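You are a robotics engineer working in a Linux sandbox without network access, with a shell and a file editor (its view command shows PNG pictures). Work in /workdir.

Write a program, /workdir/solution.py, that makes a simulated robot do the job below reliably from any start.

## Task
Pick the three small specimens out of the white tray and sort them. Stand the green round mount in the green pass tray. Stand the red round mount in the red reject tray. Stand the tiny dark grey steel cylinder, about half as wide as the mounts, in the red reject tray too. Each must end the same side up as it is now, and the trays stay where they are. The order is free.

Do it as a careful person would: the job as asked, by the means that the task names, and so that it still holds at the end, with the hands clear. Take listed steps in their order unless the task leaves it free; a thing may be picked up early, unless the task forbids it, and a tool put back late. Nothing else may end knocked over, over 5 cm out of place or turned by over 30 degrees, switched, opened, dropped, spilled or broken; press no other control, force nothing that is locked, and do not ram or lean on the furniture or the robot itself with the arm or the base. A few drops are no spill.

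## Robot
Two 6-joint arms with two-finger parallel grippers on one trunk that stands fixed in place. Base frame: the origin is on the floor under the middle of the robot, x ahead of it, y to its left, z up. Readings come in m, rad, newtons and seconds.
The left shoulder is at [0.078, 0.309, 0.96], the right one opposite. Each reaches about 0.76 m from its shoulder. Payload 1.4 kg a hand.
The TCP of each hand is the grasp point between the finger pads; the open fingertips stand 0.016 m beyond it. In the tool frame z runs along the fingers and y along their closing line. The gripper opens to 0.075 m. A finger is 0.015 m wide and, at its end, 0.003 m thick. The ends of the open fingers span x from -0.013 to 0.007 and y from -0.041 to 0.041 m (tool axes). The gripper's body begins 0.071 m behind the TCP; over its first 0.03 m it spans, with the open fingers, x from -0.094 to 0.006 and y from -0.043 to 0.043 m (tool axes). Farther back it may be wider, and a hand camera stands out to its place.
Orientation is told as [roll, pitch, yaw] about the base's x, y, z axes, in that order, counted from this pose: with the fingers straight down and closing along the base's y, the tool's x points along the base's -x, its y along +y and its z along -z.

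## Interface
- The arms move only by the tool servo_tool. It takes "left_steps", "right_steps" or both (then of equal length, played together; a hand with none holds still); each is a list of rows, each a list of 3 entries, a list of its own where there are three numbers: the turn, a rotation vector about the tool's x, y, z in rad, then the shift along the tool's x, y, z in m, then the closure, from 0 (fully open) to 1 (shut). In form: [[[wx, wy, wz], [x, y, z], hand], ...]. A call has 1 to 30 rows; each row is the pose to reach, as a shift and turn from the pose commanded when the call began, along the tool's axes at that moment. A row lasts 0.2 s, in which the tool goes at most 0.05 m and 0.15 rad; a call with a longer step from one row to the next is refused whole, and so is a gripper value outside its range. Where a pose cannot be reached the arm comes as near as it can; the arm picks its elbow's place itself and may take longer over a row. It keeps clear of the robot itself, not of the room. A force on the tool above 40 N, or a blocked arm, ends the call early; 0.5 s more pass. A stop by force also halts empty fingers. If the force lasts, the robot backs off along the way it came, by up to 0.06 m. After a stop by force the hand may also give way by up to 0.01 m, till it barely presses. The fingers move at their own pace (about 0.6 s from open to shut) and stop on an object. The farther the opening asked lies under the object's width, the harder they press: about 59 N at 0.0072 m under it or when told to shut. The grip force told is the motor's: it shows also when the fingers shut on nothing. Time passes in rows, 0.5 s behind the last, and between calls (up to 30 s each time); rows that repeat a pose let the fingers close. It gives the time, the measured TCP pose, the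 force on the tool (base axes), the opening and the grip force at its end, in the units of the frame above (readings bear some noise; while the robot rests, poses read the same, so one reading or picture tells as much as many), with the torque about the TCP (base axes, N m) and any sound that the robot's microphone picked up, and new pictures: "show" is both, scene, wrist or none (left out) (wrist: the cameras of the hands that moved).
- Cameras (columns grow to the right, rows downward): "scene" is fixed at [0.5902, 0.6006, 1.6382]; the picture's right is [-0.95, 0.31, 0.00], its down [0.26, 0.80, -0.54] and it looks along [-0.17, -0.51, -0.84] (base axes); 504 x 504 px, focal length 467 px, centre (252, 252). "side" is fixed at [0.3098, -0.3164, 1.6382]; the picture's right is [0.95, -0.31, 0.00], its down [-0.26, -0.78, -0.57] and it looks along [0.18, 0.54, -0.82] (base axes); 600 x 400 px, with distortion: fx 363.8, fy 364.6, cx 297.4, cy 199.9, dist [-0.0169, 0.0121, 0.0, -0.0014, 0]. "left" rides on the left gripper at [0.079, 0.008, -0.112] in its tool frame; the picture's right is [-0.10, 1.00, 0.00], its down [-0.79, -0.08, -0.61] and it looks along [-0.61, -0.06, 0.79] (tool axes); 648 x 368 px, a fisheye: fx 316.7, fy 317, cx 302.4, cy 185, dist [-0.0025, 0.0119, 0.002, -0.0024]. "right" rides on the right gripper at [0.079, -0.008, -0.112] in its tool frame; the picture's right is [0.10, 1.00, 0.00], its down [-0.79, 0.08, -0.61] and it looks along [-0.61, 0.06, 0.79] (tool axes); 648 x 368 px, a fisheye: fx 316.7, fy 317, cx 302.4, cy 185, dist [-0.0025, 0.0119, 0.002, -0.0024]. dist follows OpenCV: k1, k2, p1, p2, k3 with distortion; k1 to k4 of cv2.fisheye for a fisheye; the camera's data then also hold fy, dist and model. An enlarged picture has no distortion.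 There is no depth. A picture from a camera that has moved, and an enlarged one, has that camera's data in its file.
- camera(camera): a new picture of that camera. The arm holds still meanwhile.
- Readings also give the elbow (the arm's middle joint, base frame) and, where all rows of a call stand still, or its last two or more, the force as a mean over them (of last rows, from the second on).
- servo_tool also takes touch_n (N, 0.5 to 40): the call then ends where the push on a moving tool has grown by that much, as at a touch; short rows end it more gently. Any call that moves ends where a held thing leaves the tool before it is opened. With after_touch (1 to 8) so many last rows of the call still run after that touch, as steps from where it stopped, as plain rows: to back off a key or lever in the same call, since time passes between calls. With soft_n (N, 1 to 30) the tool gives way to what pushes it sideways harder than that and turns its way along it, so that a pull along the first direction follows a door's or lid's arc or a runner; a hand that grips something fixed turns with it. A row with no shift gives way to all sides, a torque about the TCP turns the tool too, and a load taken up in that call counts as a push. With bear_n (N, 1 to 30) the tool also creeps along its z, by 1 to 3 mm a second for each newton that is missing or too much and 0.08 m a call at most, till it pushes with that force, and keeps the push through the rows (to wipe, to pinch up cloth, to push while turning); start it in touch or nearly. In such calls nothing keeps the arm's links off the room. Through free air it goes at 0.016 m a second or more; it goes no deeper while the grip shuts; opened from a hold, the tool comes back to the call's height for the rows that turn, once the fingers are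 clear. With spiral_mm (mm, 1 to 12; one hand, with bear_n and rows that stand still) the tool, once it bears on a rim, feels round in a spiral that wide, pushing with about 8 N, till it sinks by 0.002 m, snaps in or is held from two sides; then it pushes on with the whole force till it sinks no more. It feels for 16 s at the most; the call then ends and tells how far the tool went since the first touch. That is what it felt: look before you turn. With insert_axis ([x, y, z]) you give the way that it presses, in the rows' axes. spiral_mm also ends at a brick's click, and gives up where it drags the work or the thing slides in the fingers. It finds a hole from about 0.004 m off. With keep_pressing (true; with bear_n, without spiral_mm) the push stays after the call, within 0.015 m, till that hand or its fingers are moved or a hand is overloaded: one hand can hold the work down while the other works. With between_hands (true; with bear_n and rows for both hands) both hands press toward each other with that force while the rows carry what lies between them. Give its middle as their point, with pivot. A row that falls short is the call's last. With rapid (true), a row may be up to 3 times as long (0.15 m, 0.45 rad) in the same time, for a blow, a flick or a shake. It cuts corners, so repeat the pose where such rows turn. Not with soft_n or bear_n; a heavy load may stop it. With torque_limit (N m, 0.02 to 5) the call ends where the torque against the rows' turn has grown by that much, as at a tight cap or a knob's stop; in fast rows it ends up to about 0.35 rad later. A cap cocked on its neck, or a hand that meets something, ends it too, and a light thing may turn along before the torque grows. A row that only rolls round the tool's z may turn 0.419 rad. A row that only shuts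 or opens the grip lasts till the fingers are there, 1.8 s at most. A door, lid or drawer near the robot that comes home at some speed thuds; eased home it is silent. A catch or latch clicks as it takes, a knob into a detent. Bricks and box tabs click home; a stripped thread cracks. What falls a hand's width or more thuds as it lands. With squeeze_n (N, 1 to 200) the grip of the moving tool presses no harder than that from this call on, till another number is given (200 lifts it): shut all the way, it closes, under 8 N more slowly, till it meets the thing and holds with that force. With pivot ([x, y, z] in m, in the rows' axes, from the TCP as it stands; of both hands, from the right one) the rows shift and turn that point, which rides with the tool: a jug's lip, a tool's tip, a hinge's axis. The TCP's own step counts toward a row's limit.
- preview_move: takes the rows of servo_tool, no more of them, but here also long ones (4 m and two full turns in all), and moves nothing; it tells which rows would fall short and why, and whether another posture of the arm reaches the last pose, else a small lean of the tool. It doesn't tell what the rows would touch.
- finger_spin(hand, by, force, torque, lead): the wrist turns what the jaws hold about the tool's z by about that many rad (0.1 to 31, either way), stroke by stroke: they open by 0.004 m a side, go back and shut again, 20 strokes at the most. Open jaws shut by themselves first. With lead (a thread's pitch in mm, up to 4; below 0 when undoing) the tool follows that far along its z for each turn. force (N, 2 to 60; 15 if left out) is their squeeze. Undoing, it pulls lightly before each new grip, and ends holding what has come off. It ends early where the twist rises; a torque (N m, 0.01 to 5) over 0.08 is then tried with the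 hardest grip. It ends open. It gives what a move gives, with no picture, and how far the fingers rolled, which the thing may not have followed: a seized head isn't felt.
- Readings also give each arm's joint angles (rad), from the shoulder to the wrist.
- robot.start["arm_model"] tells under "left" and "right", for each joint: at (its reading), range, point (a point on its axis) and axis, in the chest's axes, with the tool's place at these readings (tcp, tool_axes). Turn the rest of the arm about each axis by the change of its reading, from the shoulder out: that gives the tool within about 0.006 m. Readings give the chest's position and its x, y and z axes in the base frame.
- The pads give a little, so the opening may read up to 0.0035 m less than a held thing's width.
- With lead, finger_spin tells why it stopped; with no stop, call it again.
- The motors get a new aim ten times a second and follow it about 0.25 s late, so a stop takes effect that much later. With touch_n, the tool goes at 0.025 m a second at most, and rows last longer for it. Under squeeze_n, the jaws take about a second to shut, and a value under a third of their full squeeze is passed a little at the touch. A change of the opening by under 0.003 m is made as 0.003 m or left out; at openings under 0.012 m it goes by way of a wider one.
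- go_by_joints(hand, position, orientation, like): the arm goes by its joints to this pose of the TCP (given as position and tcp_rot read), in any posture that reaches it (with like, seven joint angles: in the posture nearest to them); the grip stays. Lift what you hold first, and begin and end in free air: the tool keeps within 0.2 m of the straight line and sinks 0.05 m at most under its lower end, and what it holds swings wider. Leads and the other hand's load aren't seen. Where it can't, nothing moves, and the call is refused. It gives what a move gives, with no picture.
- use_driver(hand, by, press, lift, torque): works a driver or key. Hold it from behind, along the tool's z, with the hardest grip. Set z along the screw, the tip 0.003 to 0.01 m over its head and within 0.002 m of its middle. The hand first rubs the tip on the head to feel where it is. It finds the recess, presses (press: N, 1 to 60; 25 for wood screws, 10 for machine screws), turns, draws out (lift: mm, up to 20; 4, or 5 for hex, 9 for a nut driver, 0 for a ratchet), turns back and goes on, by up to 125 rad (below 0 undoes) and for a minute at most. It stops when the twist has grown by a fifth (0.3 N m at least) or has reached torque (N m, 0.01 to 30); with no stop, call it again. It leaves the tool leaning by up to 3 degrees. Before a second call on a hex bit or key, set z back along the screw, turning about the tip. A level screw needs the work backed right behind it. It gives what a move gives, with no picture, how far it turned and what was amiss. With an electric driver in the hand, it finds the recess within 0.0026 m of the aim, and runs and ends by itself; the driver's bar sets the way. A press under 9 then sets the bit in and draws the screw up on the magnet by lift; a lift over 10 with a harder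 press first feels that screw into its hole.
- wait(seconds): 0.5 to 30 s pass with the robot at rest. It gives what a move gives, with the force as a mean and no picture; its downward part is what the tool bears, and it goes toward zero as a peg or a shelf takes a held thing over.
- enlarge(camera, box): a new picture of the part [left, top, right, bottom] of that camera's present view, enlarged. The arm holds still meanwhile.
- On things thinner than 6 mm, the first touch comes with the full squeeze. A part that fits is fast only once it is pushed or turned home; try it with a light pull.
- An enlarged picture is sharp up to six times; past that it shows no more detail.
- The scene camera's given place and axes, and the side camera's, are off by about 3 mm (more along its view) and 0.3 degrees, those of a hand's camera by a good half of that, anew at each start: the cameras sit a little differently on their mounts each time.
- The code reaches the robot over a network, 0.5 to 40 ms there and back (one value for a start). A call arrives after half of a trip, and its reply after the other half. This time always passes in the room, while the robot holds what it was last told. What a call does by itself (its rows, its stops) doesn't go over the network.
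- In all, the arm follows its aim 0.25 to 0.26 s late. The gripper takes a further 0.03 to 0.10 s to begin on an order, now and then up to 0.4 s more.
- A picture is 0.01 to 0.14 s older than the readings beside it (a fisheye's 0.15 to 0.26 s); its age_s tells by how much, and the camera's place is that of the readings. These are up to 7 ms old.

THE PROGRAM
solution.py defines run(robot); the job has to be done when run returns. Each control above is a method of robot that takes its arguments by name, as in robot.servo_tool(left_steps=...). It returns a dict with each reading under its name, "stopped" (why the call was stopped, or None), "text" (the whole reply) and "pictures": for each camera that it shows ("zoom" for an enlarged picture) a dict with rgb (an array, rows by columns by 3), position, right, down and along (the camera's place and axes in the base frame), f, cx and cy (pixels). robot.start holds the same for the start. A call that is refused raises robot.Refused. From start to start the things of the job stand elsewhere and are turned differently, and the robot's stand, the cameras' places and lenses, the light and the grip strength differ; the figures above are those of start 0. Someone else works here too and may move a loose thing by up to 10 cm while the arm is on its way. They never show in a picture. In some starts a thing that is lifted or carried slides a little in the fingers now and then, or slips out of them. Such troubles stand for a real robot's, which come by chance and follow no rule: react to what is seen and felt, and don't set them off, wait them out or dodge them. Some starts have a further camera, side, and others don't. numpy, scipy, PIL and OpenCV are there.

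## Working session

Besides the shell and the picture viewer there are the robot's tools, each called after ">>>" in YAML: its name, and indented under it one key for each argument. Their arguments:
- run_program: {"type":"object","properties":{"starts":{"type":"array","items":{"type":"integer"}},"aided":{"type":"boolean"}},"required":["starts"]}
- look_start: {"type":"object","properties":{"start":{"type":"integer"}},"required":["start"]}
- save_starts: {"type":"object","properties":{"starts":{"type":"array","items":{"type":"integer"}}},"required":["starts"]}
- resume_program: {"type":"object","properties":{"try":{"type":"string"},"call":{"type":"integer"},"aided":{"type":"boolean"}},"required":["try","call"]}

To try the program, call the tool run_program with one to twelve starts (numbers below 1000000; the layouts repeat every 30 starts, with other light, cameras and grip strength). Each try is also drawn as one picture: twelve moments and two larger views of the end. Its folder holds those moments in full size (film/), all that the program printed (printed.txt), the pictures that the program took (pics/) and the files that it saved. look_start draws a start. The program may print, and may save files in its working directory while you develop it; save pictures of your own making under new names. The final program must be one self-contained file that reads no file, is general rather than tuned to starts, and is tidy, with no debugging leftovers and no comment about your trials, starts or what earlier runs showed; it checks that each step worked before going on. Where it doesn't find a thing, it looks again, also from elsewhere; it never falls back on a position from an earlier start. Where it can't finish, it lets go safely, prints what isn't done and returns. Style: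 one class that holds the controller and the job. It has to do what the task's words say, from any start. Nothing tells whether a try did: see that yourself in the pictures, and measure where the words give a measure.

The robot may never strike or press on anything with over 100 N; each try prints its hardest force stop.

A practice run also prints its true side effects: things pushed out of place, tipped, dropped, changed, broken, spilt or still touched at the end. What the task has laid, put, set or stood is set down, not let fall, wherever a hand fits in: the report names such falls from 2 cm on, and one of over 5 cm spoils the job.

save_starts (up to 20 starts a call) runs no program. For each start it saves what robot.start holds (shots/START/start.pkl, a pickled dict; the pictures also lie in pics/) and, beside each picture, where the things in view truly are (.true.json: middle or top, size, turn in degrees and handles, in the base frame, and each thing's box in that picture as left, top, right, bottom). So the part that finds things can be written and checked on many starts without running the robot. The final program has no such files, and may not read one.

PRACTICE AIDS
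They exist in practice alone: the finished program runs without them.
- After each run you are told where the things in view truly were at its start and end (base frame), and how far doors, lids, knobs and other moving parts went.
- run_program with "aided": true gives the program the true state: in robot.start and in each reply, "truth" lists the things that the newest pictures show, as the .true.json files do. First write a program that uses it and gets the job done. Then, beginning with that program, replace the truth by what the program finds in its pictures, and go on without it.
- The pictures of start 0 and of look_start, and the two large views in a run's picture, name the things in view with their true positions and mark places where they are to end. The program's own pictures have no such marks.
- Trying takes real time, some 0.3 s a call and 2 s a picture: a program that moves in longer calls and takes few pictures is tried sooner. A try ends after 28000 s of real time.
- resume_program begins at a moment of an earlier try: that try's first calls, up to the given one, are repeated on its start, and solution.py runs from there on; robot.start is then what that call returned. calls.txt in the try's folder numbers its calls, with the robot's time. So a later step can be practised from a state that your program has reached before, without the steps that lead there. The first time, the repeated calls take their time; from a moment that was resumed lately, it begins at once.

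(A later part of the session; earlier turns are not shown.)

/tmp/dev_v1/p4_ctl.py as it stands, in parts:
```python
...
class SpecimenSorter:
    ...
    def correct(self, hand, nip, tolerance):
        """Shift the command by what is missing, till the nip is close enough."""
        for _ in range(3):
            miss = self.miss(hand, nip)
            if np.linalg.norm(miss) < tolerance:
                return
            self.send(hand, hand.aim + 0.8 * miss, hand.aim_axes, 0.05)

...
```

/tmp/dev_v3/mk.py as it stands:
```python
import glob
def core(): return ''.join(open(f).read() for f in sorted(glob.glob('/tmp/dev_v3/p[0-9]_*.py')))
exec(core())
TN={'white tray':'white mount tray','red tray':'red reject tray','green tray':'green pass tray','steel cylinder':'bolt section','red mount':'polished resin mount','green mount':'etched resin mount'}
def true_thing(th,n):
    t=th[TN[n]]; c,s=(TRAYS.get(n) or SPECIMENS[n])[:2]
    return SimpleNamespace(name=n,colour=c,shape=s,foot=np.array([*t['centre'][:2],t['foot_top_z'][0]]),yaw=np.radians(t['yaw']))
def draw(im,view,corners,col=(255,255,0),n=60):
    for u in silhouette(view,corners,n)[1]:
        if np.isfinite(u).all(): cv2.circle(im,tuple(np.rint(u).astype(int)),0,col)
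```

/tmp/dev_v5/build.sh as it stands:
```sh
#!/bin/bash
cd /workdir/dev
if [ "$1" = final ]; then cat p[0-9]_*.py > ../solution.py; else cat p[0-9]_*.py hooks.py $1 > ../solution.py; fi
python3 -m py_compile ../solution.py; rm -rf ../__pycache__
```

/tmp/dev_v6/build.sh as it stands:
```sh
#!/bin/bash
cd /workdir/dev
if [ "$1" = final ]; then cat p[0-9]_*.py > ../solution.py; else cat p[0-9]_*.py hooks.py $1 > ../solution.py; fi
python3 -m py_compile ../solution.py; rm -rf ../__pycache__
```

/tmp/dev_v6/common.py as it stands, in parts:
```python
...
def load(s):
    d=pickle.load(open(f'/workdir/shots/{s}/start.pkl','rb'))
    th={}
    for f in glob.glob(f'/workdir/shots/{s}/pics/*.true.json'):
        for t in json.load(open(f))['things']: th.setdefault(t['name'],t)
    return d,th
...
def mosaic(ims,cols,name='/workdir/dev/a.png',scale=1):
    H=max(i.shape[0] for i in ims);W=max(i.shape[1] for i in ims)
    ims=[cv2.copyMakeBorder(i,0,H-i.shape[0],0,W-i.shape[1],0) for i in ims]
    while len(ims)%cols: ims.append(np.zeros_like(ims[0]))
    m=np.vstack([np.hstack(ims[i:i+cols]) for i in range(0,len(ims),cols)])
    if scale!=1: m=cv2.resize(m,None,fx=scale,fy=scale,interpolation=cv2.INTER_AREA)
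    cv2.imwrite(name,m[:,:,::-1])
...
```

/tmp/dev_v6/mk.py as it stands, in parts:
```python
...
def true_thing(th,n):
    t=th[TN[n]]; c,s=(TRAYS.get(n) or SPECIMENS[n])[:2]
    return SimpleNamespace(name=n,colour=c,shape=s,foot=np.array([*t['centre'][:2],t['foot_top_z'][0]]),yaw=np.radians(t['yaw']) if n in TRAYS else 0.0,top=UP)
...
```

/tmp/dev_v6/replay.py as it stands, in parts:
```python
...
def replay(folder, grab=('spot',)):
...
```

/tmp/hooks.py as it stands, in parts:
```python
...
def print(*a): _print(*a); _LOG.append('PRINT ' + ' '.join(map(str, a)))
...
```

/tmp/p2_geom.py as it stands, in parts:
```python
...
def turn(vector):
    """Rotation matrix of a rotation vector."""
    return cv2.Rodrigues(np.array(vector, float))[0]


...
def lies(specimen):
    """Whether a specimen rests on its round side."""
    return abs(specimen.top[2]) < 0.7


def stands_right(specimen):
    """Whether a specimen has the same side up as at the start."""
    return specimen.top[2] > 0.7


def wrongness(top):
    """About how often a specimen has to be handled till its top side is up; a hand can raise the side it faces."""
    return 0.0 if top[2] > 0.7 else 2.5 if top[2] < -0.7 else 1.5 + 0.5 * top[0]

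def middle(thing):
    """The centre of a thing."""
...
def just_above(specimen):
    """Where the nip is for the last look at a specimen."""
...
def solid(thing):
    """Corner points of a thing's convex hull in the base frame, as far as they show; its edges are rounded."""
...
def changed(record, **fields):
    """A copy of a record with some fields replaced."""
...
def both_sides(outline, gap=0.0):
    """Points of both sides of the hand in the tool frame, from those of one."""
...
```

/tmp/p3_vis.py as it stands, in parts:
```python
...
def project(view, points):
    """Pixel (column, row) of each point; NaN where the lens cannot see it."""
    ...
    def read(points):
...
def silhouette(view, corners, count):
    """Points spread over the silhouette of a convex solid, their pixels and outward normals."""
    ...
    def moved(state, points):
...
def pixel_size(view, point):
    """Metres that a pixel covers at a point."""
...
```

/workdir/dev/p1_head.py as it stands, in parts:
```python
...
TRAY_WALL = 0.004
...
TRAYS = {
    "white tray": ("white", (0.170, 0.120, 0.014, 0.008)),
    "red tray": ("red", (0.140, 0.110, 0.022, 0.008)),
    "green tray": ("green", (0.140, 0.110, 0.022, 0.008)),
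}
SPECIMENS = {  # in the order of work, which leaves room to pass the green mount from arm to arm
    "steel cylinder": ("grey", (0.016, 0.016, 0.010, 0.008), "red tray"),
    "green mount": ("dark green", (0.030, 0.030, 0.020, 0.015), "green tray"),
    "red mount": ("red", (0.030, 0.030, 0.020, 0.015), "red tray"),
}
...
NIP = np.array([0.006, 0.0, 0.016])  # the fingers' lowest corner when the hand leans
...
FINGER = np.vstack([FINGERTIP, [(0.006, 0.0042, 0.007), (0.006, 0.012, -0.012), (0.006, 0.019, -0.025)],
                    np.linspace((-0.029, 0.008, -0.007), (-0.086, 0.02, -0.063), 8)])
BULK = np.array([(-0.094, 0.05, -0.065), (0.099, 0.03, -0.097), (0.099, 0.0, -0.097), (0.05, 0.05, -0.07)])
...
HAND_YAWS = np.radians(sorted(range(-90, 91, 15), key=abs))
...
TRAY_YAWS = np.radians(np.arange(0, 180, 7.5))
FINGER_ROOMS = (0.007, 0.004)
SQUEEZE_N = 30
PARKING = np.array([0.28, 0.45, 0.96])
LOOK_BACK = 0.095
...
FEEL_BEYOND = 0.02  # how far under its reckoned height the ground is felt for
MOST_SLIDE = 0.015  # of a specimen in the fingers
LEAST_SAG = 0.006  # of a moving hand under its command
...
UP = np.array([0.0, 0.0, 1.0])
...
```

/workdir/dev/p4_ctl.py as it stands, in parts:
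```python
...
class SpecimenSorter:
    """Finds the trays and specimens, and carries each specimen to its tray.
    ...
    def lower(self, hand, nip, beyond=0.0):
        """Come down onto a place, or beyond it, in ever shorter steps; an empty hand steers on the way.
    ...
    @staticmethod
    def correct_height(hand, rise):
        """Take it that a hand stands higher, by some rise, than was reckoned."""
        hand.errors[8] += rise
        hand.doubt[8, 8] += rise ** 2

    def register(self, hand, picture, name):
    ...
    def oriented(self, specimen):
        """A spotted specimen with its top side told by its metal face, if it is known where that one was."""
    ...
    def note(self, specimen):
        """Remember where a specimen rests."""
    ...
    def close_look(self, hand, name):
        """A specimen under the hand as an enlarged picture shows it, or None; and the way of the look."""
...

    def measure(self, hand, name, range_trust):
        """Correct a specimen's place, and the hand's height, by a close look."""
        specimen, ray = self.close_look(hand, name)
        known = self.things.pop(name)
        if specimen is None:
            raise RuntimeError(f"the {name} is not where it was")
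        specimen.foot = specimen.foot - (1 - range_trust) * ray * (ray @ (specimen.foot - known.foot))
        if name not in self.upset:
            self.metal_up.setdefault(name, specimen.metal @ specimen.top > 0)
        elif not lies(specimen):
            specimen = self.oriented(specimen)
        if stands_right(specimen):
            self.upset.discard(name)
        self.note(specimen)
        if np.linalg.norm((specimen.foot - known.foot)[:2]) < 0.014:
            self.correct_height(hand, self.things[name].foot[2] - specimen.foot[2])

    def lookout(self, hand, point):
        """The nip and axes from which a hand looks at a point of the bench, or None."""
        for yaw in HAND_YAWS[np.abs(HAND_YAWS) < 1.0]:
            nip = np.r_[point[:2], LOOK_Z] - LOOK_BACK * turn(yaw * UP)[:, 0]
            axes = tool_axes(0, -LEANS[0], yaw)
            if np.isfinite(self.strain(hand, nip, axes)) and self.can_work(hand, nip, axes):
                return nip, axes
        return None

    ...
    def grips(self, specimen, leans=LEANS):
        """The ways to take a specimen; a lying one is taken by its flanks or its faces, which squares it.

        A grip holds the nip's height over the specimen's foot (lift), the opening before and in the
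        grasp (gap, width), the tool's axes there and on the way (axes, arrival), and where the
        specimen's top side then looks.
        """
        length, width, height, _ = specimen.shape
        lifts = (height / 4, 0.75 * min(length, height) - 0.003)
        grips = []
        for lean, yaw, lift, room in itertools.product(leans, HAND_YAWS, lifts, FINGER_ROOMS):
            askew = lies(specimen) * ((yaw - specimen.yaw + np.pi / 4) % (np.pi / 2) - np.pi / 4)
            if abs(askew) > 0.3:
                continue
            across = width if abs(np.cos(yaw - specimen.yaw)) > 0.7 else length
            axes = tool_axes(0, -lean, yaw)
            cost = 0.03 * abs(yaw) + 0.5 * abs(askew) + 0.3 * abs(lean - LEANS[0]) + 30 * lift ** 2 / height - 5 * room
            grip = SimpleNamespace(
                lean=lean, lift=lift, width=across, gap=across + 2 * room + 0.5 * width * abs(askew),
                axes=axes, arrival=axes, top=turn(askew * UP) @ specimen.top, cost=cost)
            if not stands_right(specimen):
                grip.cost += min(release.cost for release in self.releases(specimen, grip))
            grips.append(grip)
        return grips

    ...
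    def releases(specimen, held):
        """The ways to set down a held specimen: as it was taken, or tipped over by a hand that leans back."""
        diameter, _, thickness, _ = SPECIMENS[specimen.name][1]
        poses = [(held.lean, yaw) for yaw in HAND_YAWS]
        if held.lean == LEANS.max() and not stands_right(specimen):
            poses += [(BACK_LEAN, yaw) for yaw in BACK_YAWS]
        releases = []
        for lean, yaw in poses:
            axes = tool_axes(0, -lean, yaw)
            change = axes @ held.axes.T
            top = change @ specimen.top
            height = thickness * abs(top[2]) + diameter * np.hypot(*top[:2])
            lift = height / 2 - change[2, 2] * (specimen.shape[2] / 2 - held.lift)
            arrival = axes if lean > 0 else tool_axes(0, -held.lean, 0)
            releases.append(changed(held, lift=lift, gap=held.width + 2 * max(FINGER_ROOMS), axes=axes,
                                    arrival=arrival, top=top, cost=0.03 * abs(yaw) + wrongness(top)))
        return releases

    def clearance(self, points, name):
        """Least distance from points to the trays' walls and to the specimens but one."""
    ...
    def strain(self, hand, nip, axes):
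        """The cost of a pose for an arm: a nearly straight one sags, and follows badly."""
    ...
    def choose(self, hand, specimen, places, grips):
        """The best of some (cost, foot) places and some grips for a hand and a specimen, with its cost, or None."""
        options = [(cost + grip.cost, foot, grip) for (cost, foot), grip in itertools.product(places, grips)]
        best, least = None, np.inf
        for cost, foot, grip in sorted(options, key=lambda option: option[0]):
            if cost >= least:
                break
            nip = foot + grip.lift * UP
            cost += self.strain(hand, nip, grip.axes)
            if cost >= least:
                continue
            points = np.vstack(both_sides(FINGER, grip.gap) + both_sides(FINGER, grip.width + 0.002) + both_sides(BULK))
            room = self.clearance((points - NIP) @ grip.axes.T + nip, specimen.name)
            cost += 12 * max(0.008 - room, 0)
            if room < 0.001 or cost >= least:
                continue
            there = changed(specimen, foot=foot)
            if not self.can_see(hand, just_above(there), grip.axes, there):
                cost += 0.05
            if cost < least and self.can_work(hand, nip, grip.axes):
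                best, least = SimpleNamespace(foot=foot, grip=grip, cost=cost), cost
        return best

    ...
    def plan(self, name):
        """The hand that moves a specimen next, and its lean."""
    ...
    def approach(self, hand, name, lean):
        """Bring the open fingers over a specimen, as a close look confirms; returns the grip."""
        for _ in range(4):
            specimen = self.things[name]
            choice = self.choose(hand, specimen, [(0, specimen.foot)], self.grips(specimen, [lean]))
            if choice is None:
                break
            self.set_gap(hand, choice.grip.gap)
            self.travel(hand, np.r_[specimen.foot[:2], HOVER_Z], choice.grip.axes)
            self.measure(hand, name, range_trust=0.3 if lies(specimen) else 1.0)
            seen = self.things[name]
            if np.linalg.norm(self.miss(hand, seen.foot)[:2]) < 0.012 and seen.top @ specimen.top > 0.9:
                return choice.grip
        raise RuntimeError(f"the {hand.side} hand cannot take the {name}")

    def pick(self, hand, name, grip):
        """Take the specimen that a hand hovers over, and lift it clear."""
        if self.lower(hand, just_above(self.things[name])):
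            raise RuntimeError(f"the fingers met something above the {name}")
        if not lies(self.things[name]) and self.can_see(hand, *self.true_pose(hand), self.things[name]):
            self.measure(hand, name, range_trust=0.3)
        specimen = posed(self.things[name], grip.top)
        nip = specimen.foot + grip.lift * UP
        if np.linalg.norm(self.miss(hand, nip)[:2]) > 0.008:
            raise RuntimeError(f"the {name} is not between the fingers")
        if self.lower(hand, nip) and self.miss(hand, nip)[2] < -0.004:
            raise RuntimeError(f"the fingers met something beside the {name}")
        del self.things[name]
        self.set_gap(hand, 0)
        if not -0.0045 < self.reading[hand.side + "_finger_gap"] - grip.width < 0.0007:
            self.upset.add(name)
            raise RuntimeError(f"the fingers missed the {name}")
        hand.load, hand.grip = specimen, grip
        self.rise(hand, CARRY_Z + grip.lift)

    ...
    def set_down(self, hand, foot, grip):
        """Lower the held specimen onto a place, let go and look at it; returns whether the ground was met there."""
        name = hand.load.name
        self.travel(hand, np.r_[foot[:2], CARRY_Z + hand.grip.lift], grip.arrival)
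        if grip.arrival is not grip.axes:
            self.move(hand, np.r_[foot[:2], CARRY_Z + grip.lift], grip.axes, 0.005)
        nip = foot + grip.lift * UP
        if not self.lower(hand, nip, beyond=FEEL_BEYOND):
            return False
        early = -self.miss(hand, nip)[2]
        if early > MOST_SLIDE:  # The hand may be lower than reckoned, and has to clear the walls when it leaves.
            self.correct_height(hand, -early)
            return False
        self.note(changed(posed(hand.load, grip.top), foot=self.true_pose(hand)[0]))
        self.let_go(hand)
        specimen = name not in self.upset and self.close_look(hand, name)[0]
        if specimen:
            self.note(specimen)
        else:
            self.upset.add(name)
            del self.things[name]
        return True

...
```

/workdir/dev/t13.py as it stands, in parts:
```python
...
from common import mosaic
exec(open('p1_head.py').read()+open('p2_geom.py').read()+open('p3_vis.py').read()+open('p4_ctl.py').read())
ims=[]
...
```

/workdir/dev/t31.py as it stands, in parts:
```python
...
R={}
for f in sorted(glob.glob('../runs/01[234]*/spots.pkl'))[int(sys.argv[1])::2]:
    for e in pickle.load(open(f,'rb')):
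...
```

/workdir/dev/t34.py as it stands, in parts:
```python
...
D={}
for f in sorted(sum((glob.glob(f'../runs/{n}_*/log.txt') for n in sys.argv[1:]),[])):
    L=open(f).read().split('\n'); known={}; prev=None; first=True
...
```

```bash
cd /workdir/dev; cat mk.py | head -20; cat > t35.py <<'E'
import sys,pickle,os; from replay import replay; from common import *; from mk import *
f='../runs/'+sys.argv[1]
if not os.path.exists(f+'/spots.pkl'): pickle.dump(replay(f),open(f+'/spots.pkl','wb'))
o=pickle.load(open(f+'/spots.pkl','rb')); ims=[]
for e in o:
    if e['i'] in map(int,sys.argv[2:]) and e['out']:
        v=e['args'][0]; s=e['out']; c=project(v,middle(s)); r=int(0.9*s.shape[0]/pixel_size(v,s.foot)); x,y=int(c[0])-r,int(c[1])-r
        k=400/(2*r); im=cv2.warpAffine(v.rgb.astype(np.uint8),np.array([[k,0,-x*k],[0,k,-y*k]]),(400,400),flags=cv2.INTER_CUBIC)
        for p in silhouette(v,solid(s),48)[1]: cv2.circle(im,tuple(np.int32((p-[x,y])*k)),1,(255,0,0),-1)
        ims.append(im[::-1,::-1].copy()); print(e['i'],s.foot,v.eye,v.rgb.shape,v.focal)
mosaic(ims,4)
E
python3 t35.py 023_start75 103 105 126 131
```

```text
import glob
def core(): return ''.join(open(f).read() for f in sorted(glob.glob('/workdir/dev/p[0-9]_*.py')))
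exec(core())
TN={'white tray':'white mount tray','red tray':'red reject tray','green tray':'green pass tray','steel cylinder':'bolt section','red mount':'polished resin mount','green mount':'etched resin mount'}
def true_thing(th,n):
    t=th[TN[n]]; c,s=(TRAYS.get(n) or SPECIMENS[n])[:2]
    return SimpleNamespace(name=n,colour=c,shape=s,foot=np.array([*t['centre'][:2],t['foot_top_z'][0]]),yaw=np.radians(t['yaw']) if n in TRAYS else 0.0,top=UP)
def draw(im,view,corners,col=(255,255,0),n=60):
    for u in silhouette(view,corners,n)[1]:
        if np.isfinite(u).all(): cv2.circle(im,tuple(np.rint(u).astype(int)),0,col)
103 [0.47972821 0.26775333 0.79819896] [0.44737072 0.41562078 0.90408684] (648, 648, 3) [1181.1 1181.1]
105 [0.4782871  0.27341886 0.80909966] [0.34001843 0.27703904 0.89935371] (648, 648, 3) [1016.4 1016.4]
126 [0.47965761 0.27046848 0.79994872] [0.44898418 0.41439659 0.90379885] (648, 648, 3) [1182.1 1182.1]
131 [0.48002655 0.26933259 0.80256074] [0.44964525 0.4058757  0.86950493] (648, 648, 3) [1140.3 1140.3]
```

View /workdir/dev/a.png

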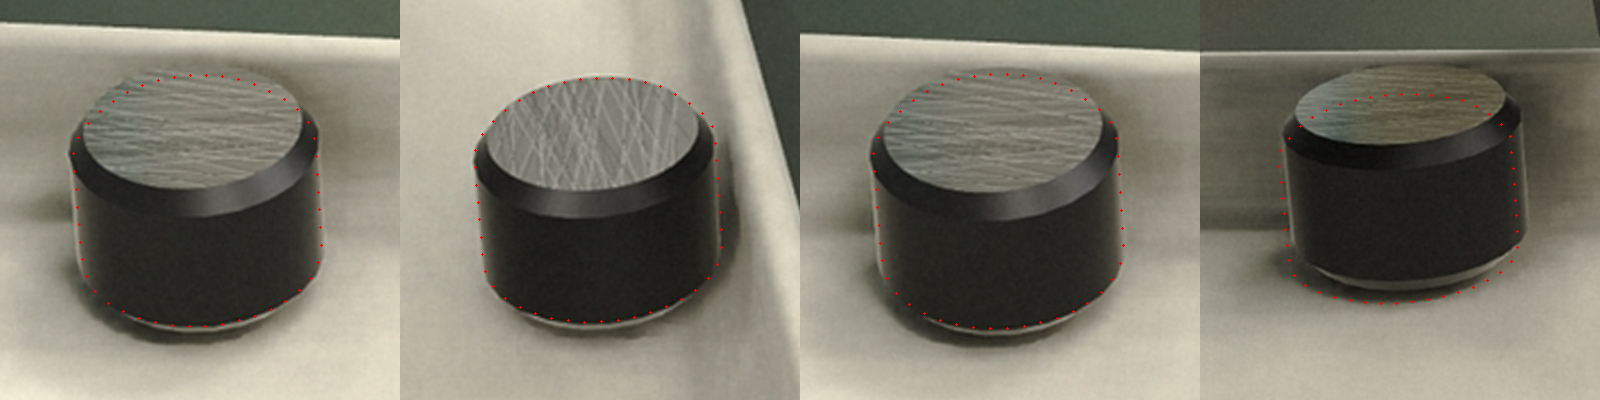

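```bash
cd /workdir/dev; rm -rf /tmp/dev_v8; mkdir /tmp/dev_v8; cp p[0-9]_*.py /tmp/dev_v8/; time python3 t32.py 1 | tail -12
python3 - <<'E'
import re
f='p4_ctl.py'; s=open(f).read()
def rep(a,b,n=1):
    global s
    assert s.count(a)==n,(a,s.count(a)); s=s.replace(a,b)
rep('''    def correct_height(hand, rise):
        """Take it that a hand stands higher, by some rise, than was reckoned."""
        hand.errors[8] += rise
        hand.doubt[8, 8] += rise ** 2
''','''    def correct(hand, shift):
        """Take it that a hand stands off its reckoned place by a shift."""
        hand.errors[6:] += shift
        hand.doubt[6:, 6:] += np.diag(shift ** 2)
''')
rep("self.correct_height(hand, -early)","self.correct(hand, -early * UP)")
old=s[s.index("    def measure(self"):s.index("    def lookout(self")]
new='''    def measure(self, hand, name):
        """Correct the hand's place by a close look at a specimen, or the specimen's if that has been moved."""
        specimen, ray = self.close_look(hand, name)
        known = self.things.pop(name)
        if specimen is None:
            raise RuntimeError(f"the {name} is not where it was")
        if name not in self.upset:
            self.metal_up.setdefault(name, specimen.metal @ specimen.top > 0)
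        elif not lies(specimen):
            specimen = self.oriented(specimen)
        if stands_right(specimen):
            self.upset.discard(name)
        off = specimen.foot - known.foot
        if np.linalg.norm(off[:2]) < MOST_MISS:
            off -= 0.7 * ray * (ray @ off)  # A picture tells the range far less well than the bearing.
            self.correct(hand, -off)
            specimen.foot = known.foot
        self.note(specimen)

'''
rep(old,new)
rep("self.measure(hand, name, range_trust=0.3 if lies(specimen) else 1.0)","self.measure(hand, name)")
rep("self.measure(hand, name, range_trust=0.3)","self.measure(hand, name)")
rep('''        A grip holds the nip's height over the specimen's foot (lift), the opening before and in the
        grasp (gap, width), the tool's axes there and on the way (axes, arrival), and where the
        specimen's top side then looks.
''','''        A grip holds the nip's place over and beside the specimen's foot (lift, aside), the opening
        before and in the grasp (gap, width), the tool's axes there and on the way (axes, arrival),
        and where the specimen's top side then looks.
''')
rep("for lean, yaw, lift, room in itertools.product(leans, HAND_YAWS, lifts, FINGER_ROOMS):","for lean, yaw, lift, room, setback in itertools.product(leans, HAND_YAWS, lifts, FINGER_ROOMS, SETBACKS):")
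rep('''                lean=lean, lift=lift, width=across, gap=across + 2 * room + 0.5 * width * abs(askew),
                axes=axes, arrival=axes, top=turn(askew * UP) @ specimen.top, cost=cost)
''','''                lean=lean, lift=lift, aside=-setback * turn(yaw * UP)[:, 0], width=across,
                gap=across + 2 * room + 0.5 * width * abs(askew), axes=axes, arrival=axes,
                top=turn(askew * UP) @ specimen.top, cost=cost + 4 * setback)
''')
rep('''            releases.append(changed(held, lift=lift, gap=held.width + 2 * max(FINGER_ROOMS), axes=axes,
                                    arrival=arrival, top=top, cost=0.03 * abs(yaw) + wrongness(top)))
''','''            releases.append(changed(held, lift=lift, aside=0, gap=held.width + 2 * max(FINGER_ROOMS), axes=axes,
                                    arrival=arrival, top=top, cost=0.03 * abs(yaw) + wrongness(top)))
''')
rep('''            nip = foot + grip.lift * UP
            cost += self.strain''','''            nip = foot + grip.lift * UP + grip.aside
            cost += self.strain''')
rep("if self.lower(hand, just_above(self.things[name])):","if self.lower(hand, just_above(self.things[name]) + grip.aside):")
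rep("nip = specimen.foot + grip.lift * UP\n","nip = specimen.foot + grip.lift * UP + grip.aside\n")
open(f,'w').write(s)
f='p1_head.py'; s=open(f).read()
rep("FINGER_ROOMS = (0.007, 0.004)\n","FINGER_ROOMS = (0.007, 0.004)\nSETBACKS = (0.0, 0.004)  # of the nip from a specimen's middle\n")
rep("MOST_SLIDE =","MOST_MISS = 0.010  # of a hand's reckoned place; a specimen that is seen farther off has been moved\nMOST_SLIDE =")
open(f,'w').write(s)
E
time python3 t32.py 1 | tail
```

```text
1 steel cylinder [38. 31.] 9.6 [0.55  0.065]
7 steel cylinder [43. 64.] 4.6 [0.45  0.284]
12 steel cylinder [27. 26.] 3.2 [0.45  0.289]
1 steel cylinder [26. 30.] 6.9 [0.55  0.065]
3 steel cylinder [ 39. -28.] 7.0 [0.5   0.182]
11 steel cylinder [ 28. -27.] 4.0 [0.45  0.023]
fails 6
7 steel cylinder [43. 64.] 4.6 [0.45  0.284]
12 steel cylinder [27. 26.] 3.2 [0.45  0.289]
1 steel cylinder [26. 30.] 6.9 [0.55  0.065]
3 steel cylinder [ 39. -28.] 7.0 [0.5   0.182]
11 steel cylinder [ 28. -27.] 4.0 [0.45  0.023]
fails 5
real	0m23.327s
user	0m23.232s
sys	0m0.280s

real	0m30.609s
user	0m30.570s
sys	0m0.230s
```

```bash
cd /workdir/dev; cat > t36.py <<'E'
# a lone specimen touches a wall of a tray: is there a plan?
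from common import *; from mk import *
import sys,collections
rng=np.random.default_rng(int(sys.argv[1])); U=rng.uniform; C=collections.defaultdict(lambda:[0,0]); gap=float(sys.argv[2])
if len(sys.argv)>3: exec(sys.argv[3],globals())
for k in range(200):
    s=int(rng.integers(20)); d,th=load(s); S=SpecimenSorter(SimpleNamespace(start=d))
    for n in TRAYS: S.things[n]=true_thing(th,n)
    w=S.things['white tray']; S.lane_x,S.back_x=w.foot[0],solid(w)[:,0].max()
    for h in S.hands: h.parked=True; h.measured=True
    name=list(SPECIMENS)[[0,0,2][k%3]]; sp=S.things[name]=true_thing(th,name); t=S.things[['white tray','green tray'][k%2]]
    side=int(rng.integers(4)); ext=np.array(t.shape[:2])/2-TRAY_WALL-sp.shape[0]/2-gap
    loc=U(-1,1,2)*ext; loc[side%2]=ext[side%2]*(1 if side<2 else -1); n=np.zeros(3); n[side%2]=1 if side<2 else -1; n=turn(t.yaw*UP)@n
    sp.foot=t.foot+turn(t.yaw*UP)@np.r_[loc,.004]
    key=(name,t.name,['back','+y','front','-y'][int(np.round(np.arctan2(n[1],n[0])/np.pi*2))%4]); C[key][1]+=1
    try: S.plan(name); C[key][0]+=1
    except RuntimeError: pass
for k in sorted(C): print(k,C[k])
E
(python3 t36.py 1 0 > /tmp/o1 &  python3 t36.py 1 0 "SETBACKS=(0.0,)" > /tmp/o2; wait); paste /tmp/o1 <(sed 's/.*)//' /tmp/o2)
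```

```text
('red mount', 'green tray', '+y') [4, 7]	 [4, 7]
('red mount', 'green tray', '-y') [3, 9]	 [3, 9]
('red mount', 'green tray', 'back') [3, 4]	 [3, 4]
('red mount', 'green tray', 'front') [11, 13]	 [11, 13]
('red mount', 'white tray', '+y') [8, 8]	 [8, 8]
('red mount', 'white tray', '-y') [10, 10]	 [10, 10]
('red mount', 'white tray', 'back') [4, 4]	 [4, 4]
('red mount', 'white tray', 'front') [11, 11]	 [11, 11]
('steel cylinder', 'green tray', '+y') [8, 19]	 [8, 19]
('steel cylinder', 'green tray', '-y') [7, 19]	 [7, 19]
('steel cylinder', 'green tray', 'back') [2, 13]	 [2, 13]
('steel cylinder', 'green tray', 'front') [10, 16]	 [10, 16]
('steel cylinder', 'white tray', '+y') [10, 15]	 [10, 15]
('steel cylinder', 'white tray', '-y') [16, 23]	 [16, 23]
('steel cylinder', 'white tray', 'back') [11, 14]	 [11, 14]
('steel cylinder', 'white tray', 'front') [15, 15]	 [15, 15]
```

```bash
cd /workdir/dev; sed -i 's/^if len(sys.argv)>3: exec(sys.argv\[3\],globals())/import mk\nif len(sys.argv)>3: exec(sys.argv[3],vars(mk))/' t36.py
cat >> t36.py <<'E'
E
python3 - <<'E'
s=open('t36.py').read()
s=s.replace("    except RuntimeError: pass\n","""    except RuntimeError:
        S.things[name]=sp; G=S.grips(sp)
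        pick=any(S.choose(h,sp,[(0,sp.foot)],G) for h in S.hands)
        def room(g): return S.clearance((np.vstack(both_sides(FINGER,g.gap)+both_sides(FINGER,g.width+.002)+both_sides(BULK))-NIP)@g.axes.T+sp.foot+g.lift*UP+g.aside,name)
        fits=[g for g in G if room(g)>=0.001]
        reach=any(np.isfinite(S.strain(h,sp.foot+g.lift*UP,g.axes)) for g in fits for h in S.hands)
        C[key].append('dest' if pick else 'work' if reach else 'reach' if fits else 'room')
""").replace("print(k,C[k])","print(k,C[k][:2],dict(collections.Counter(C[k][2:])))")
open('t36.py','w').write(s)
E
(python3 t36.py 1 0 > /tmp/o1 &  python3 t36.py 1 0 "SETBACKS=(0.0,)" > /tmp/o2; wait); paste /tmp/o1 <(sed 's/.*)//' /tmp/o2)
```

```text
('red mount', 'green tray', '+y') [4, 7] {'work': 1, 'room': 2}	 [4, 7] {'work': 1, 'room': 2}
('red mount', 'green tray', '-y') [3, 9] {'work': 4, 'room': 2}	 [2, 9] {'work': 5, 'room': 2}
('red mount', 'green tray', 'back') [3, 4] {'work': 1}	 [0, 4] {'work': 3, 'room': 1}
('red mount', 'green tray', 'front') [11, 13] {'room': 2}	 [11, 13] {'room': 2}
('red mount', 'white tray', '+y') [8, 8] {}	 [8, 8] {}
('red mount', 'white tray', '-y') [10, 10] {}	 [10, 10] {}
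('red mount', 'white tray', 'back') [4, 4] {}	 [4, 4] {}
('red mount', 'white tray', 'front') [11, 11] {}	 [11, 11] {}
('steel cylinder', 'green tray', '+y') [8, 19] {'work': 6, 'room': 5}	 [4, 19] {'work': 7, 'room': 8}
('steel cylinder', 'green tray', '-y') [7, 19] {'work': 9, 'room': 3}	 [5, 19] {'reach': 1, 'work': 9, 'room': 4}
('steel cylinder', 'green tray', 'back') [2, 13] {'work': 9, 'room': 2}	 [0, 13] {'room': 8, 'work': 4, 'reach': 1}
('steel cylinder', 'green tray', 'front') [10, 16] {'work': 2, 'room': 4}	 [10, 16] {'work': 2, 'room': 4}
('steel cylinder', 'white tray', '+y') [10, 15] {'work': 4, 'room': 1}	 [5, 15] {'work': 9, 'room': 1}
('steel cylinder', 'white tray', '-y') [16, 23] {'work': 5, 'room': 2}	 [11, 23] {'work': 10, 'room': 2}
('steel cylinder', 'white tray', 'back') [11, 14] {'work': 3}	 [11, 14] {'work': 2, 'room': 1}
('steel cylinder', 'white tray', 'front') [15, 15] {}	 [15, 15] {}
```

```bash
cd /workdir/dev; ./build.sh x_slip.py; cat brief.py
```

```text
import sys,subprocess,re
for r in sys.argv[1:]:
    o=subprocess.run(['python3','rep.py',r,'1'],capture_output=True,text=True).stdout.split('\n'); print('==',r)
    on=False
    for l in o:
        on|='PRINT' in l
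        if on and re.search(r'PRINT|^find|pick|set_down|Error|File',l): print(re.sub(r"\{'steel.*|, 'foot_top_z.*",'',l)[:150])
```

>>> run_program:
  starts: [73,75,78,79]
  aided: true

```text
start 73: the program ran to its end; ended at 289 s after 207 calls; force stops 0; side effects: none; picture: runs/024_start73/film.png
truly, at the start (base frame, m): etched resin mount middle [0.423, 0.372, 0.814], turned -61.0 degrees; green pass tray middle [0.429, -0.055, 0.811], turned 84.0 degrees; polished resin mount middle [0.477, 0.32, 0.814], turned -101.0 degrees; red reject tray middle [0.446, 0.111, 0.811], turned 6.0 degrees; bolt section middle [0.43, 0.27, 0.809], turned 180.0 degrees; spectrometer power switch middle [0.515, -0.07, 0.885], turned to 0.0 degrees (shut 0.0, open 70.0); spectrometer spark button middle [0.523, 0.15, 0.89], slid to -0.0 (shut 0.0, open 0.003); spectrometer setting sample middle [0.47, 0.64, 0.807], turned -100.0 degrees; white mount tray middle [0.45, 0.32, 0.807], turned -90.0 degrees
truly, at the end (base frame, m): etched resin mount middle [0.428, -0.058, 0.814], turned -16.0 degrees; green pass tray middle [0.429, -0.055, 0.811], turned 84.0 degrees; polished resin mount middle [0.427, 0.108, 0.814], turned -101.0 degrees; red reject tray middle [0.446, 0.111, 0.811], turned 6.0 degrees; bolt section middle [0.482, 0.12, 0.809], turned -111.0 degrees; white mount tray middle [0.451, 0.319, 0.807], turned -89.0 degrees; steel test disc middle [0.443, -0.638, 0.811], turned -93.0 degrees; spectrometer setting sample middle [0.47, 0.64, 0.807], turned -100.0 degrees; steel test disc middle [0.497, -0.638, 0.811], turned -106.0 degrees; steel test disc middle [0.443, -0.7, 0.811], turned -109.0 degrees; micro tester start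 button middle [0.603, -0.43, 0.865], slid to -0.0 (shut 0.0, open 0.003); micro tester power switch middle [0.595, -0.52, 0.858], turned to 0.0 degrees (shut 0.0, open 70.0); blue disc tray middle [0.47, -0.7, 0.807], turned -90.0 degrees; steel test disc middle [0.497, -0.7, 0.811], turned -110.0 degrees; steel test disc middle [0.443, -0.762, 0.811], turned -90.0 degrees; spectrometer spark button middle [0.523, 0.15, 0.89], slid to -0.0 (shut 0.0, open 0.003)
truly, parts that move: spectrometer power switch turns from 0 (shut) to 70 (open) degrees: 0 at the start, 0 to 0 on the way, 0 at the end; spectrometer spark button slides from 0 (shut) to 3 (open) mm: -0 at the start, -0 to -0 on the way, -0 at the end; microscope picture button slides from 0 (shut) to 3 (open) mm: -0 at the start, -0 to -0 on the way, -0 at the end; micro tester start button slides from 0 (shut) to 3 (open) mm: -0 at the start, -0 to -0 on the way, -0 at the end; micro tester power switch turns from 0 (shut) to 70 (open) degrees: 0 at the start, 0 to 0 on the way, 0 at the end; third hardness bench drawer slides from 0 (shut) to 380 (open) mm: 0 at the start, 0 to 0 on the way, 0 at the end; second hardness bench drawer slides from 0 (shut) to 380 (open) mm: 0 at the start, 0 to 0 on the way, 0 at the end
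Trouble: the steel cylinder is not where it was.
Trouble: the steel cylinder has left the fingers.
Trouble: the steel cylinder is not between the fingers.
Trouble: no hand can bring the steel cylinder to its tray.
Trouble: the fingers missed the steel cylinder.

start 75: the program ran to its end; ended at 250 s after 192 calls; force stops 0; side effects: none; picture: runs/024_start75/film.png
truly, at the start (base frame, m): etched resin mount middle [0.473, 0.399, 0.814], turned -61.0 degrees; green pass tray middle [0.49, -0.089, 0.811], turned -93.0 degrees; polished resin mount middle [0.527, 0.347, 0.814], turned -101.0 degrees; red reject tray middle [0.507, 0.086, 0.811], turned 106.0 degrees; bolt section middle [0.48, 0.297, 0.809], turned 180.0 degrees; spectrometer power switch middle [0.565, -0.07, 0.885], turned to 0.0 degrees (shut 0.0, open 70.0); spectrometer spark button middle [0.573, 0.15, 0.89], slid to -0.0 (shut 0.0, open 0.003); spectrometer setting sample middle [0.52, 0.667, 0.807], turned -100.0 degrees; white mount tray middle [0.5, 0.347, 0.807], turned -90.0 degrees
truly, at the end (base frame, m): etched resin mount middle [0.488, -0.092, 0.814], turned -47.0 degrees; green pass tray middle [0.49, -0.089, 0.811], turned -93.0 degrees; polished resin mount middle [0.494, 0.105, 0.814], turned -99.0 degrees; red reject tray middle [0.507, 0.086, 0.811], turned 106.0 degrees; bolt section middle [0.502, 0.054, 0.809], turned -104.0 degrees; white mount tray middle [0.501, 0.344, 0.807], turned -89.0 degrees; steel test disc middle [0.493, -0.638, 0.811], turned -93.0 degrees; steel test disc middle [0.547, -0.638, 0.811], turned -106.0 degrees; steel test disc middle [0.493, -0.7, 0.811], turned -109.0 degrees; spectrometer setting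 sample middle [0.52, 0.667, 0.807], turned -100.0 degrees; blue disc tray middle [0.52, -0.7, 0.807], turned -90.0 degrees; micro tester power switch middle [0.645, -0.52, 0.858], turned to 0.0 degrees (shut 0.0, open 70.0); micro tester start button middle [0.653, -0.43, 0.865], slid to -0.0 (shut 0.0, open 0.003); steel test disc middle [0.547, -0.7, 0.811], turned -110.0 degrees; steel test disc middle [0.493, -0.762, 0.811], turned -90.0 degrees; spectrometer spark button middle [0.573, 0.15, 0.89], slid to -0.0 (shut 0.0, open 0.003)
truly, parts that move: spectrometer power switch turns from 0 (shut) to 70 (open) degrees: 0 at the start, 0 to 0 on the way, 0 at the end; spectrometer spark button slides from 0 (shut) to 3 (open) mm: -0 at the start, -0 to -0 on the way, -0 at the end; micro tester start button slides from 0 (shut) to 3 (open) mm: -0 at the start, -0 to -0 on the way, -0 at the end; micro tester power switch turns from 0 (shut) to 70 (open) degrees: 0 at the start, 0 to 0 on the way, 0 at the end; second hardness bench drawer slides from 0 (shut) to 380 (open) mm: 0 at the start, 0 to 0 on the way, 0 at the end; microscope picture button slides from 0 (shut) to 3 (open) mm: -0 at the start, -0 to -0 on the way, -0 at the end; microscope focus dial turns from 0 (shut) to 240 (open) degrees: 0 at the start, 0 to 0 on the way, 0 at the end; third hardness bench drawer slides from 0 (shut) to 380 (open) mm: 0 at the start, 0 to 0 on the way, 0 at the end
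Trouble: the steel cylinder has left the fingers.
Trouble: the steel cylinder is not between the fingers.
Trouble: the steel cylinder is not between the fingers.
Trouble: the steel cylinder is not between the fingers.

start 78: the program ran to its end; ended at 197 s after 144 calls; force stops 0; side effects: none; picture: runs/024_start78/film.png
truly, at the start (base frame, m): etched resin mount middle [0.473, 0.377, 0.814], turned -61.0 degrees; green pass tray middle [0.481, -0.066, 0.811], turned -122.0 degrees; polished resin mount middle [0.527, 0.325, 0.814], turned -101.0 degrees; red reject tray middle [0.491, 0.138, 0.811], turned -85.0 degrees; bolt section middle [0.48, 0.275, 0.809], turned 180.0 degrees; spectrometer power switch middle [0.565, -0.07, 0.885], turned to 0.0 degrees (shut 0.0, open 70.0); spectrometer spark button middle [0.573, 0.15, 0.89], slid to -0.0 (shut 0.0, open 0.003); spectrometer setting sample middle [0.52, 0.645, 0.807], turned -100.0 degrees; white mount tray middle [0.5, 0.325, 0.807], turned -90.0 degrees
truly, at the end (base frame, m): etched resin mount middle [0.478, -0.069, 0.814], turned 56.0 degrees; green pass tray middle [0.481, -0.066, 0.811], turned -122.0 degrees; polished resin mount middle [0.491, 0.105, 0.814], turned -102.0 degrees; red reject tray middle [0.491, 0.139, 0.811], turned -85.0 degrees; bolt section middle [0.496, 0.154, 0.809], turned -180.0 degrees; white mount tray middle [0.5, 0.325, 0.807], turned -90.0 degrees; steel test disc middle [0.493, -0.638, 0.811], turned -93.0 degrees; spectrometer setting sample middle [0.52, 0.645, 0.807], turned -100.0 degrees; steel test disc middle [0.547, -0.638, 0.811], turned -106.0 degrees; steel test disc middle [0.493, -0.7, 0.811], turned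 -109.0 degrees; micro tester start button middle [0.653, -0.43, 0.865], slid to -0.0 (shut 0.0, open 0.003); micro tester power switch middle [0.645, -0.52, 0.858], turned to 0.0 degrees (shut 0.0, open 70.0); blue disc tray middle [0.52, -0.7, 0.807], turned -90.0 degrees; steel test disc middle [0.547, -0.7, 0.811], turned -110.0 degrees; steel test disc middle [0.493, -0.762, 0.811], turned -90.0 degrees; spectrometer spark button middle [0.573, 0.15, 0.89], slid to -0.0 (shut 0.0, open 0.003)
truly, parts that move: spectrometer power switch turns from 0 (shut) to 70 (open) degrees: 0 at the start, 0 to 0 on the way, 0 at the end; spectrometer spark button slides from 0 (shut) to 3 (open) mm: -0 at the start, -0 to -0 on the way, -0 at the end; micro tester start button slides from 0 (shut) to 3 (open) mm: -0 at the start, -0 to -0 on the way, -0 at the end; micro tester power switch turns from 0 (shut) to 70 (open) degrees: 0 at the start, 0 to 0 on the way, 0 at the end; second hardness bench drawer slides from 0 (shut) to 380 (open) mm: 0 at the start, 0 to 0 on the way, 0 at the end; microscope picture button slides from 0 (shut) to 3 (open) mm: -0 at the start, -0 to -0 on the way, -0 at the end; spark stand clamp lever turns from -4 (shut) to 100 (open) degrees: 100 at the start, 100 to 100 on the way, 100 at the end; third hardness bench drawer slides from 0 (shut) to 380 (open) mm: 0 at the start, 0 to 0 on the way, 0 at the end
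Trouble: the green mount has left the fingers.
Trouble: the green mount is not where it was.

start 79: the program ran to its end; ended at 250 s after 185 calls; force stops 0; side effects: none; picture: runs/024_start79/film.png
truly, at the start (base frame, m): etched resin mount middle [0.473, 0.437, 0.814], turned -61.0 degrees; green pass tray middle [0.488, 0.022, 0.811], turned -102.0 degrees; polished resin mount middle [0.527, 0.385, 0.814], turned -101.0 degrees; red reject tray middle [0.507, 0.199, 0.811], turned 99.0 degrees; bolt section middle [0.48, 0.335, 0.809], turned 180.0 degrees; white mount tray middle [0.5, 0.385, 0.807], turned -90.0 degrees; spectrometer power switch middle [0.565, -0.02, 0.885], turned to 0.0 degrees (shut 0.0, open 70.0); spectrometer spark button middle [0.573, 0.2, 0.89], slid to -0.0 (shut 0.0, open 0.003); spectrometer setting sample middle [0.52, 0.705, 0.807], turned -100.0 degrees
truly, at the end (base frame, m): etched resin mount middle [0.486, 0.018, 0.814], turned -161.0 degrees; green pass tray middle [0.488, 0.022, 0.811], turned -102.0 degrees; polished resin mount middle [0.51, 0.165, 0.814], turned -102.0 degrees; red reject tray middle [0.507, 0.199, 0.811], turned 99.0 degrees; bolt section middle [0.5, 0.218, 0.809], turned -179.0 degrees; white mount tray middle [0.5, 0.385, 0.807], turned -90.0 degrees; steel test disc middle [0.493, -0.588, 0.811], turned -93.0 degrees; steel test disc middle [0.493, -0.65, 0.811], turned -109.0 degrees; steel test disc middle [0.547, -0.588, 0.811], turned -106.0 degrees; blue disc tray middle [0.52, -0.65, 0.807], turned -90.0 degrees; steel test disc middle [0.547, -0.65, 0.811], turned -110.0 degrees; steel test disc middle [0.493, -0.712, 0.811], turned -90.0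 degrees; spectrometer setting sample middle [0.52, 0.705, 0.807], turned -100.0 degrees; spectrometer spark button middle [0.573, 0.2, 0.89], slid to -0.0 (shut 0.0, open 0.003); micro tester power switch middle [0.645, -0.47, 0.858], turned to 0.0 degrees (shut 0.0, open 70.0); micro tester start button middle [0.653, -0.38, 0.865], slid to -0.0 (shut 0.0, open 0.003)
truly, parts that move: spectrometer power switch turns from 0 (shut) to 70 (open) degrees: 0 at the start, 0 to 0 on the way, 0 at the end; spectrometer spark button slides from 0 (shut) to 3 (open) mm: -0 at the start, -0 to -0 on the way, -0 at the end; micro tester power switch turns from 0 (shut) to 70 (open) degrees: 0 at the start, 0 to 0 on the way, 0 at the end; micro tester start button slides from 0 (shut) to 3 (open) mm: -0 at the start, -0 to -0 on the way, -0 at the end; second hardness bench drawer slides from 0 (shut) to 380 (open) mm: 0 at the start, 0 to 0 on the way, 0 at the end; microscope picture button slides from 0 (shut) to 3 (open) mm: -0 at the start, -0 to -0 on the way, -0 at the end; spark stand clamp lever turns from -4 (shut) to 100 (open) degrees: 100 at the start, 100 to 100 on the way, 100 at the end; third hardness bench drawer slides from 0 (shut) to 380 (open) mm: 0 at the start, 0 to 0 on the way, 0 at the end
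Trouble: the steel cylinder is not where it was.
Trouble: the green mount has left the fingers.
```

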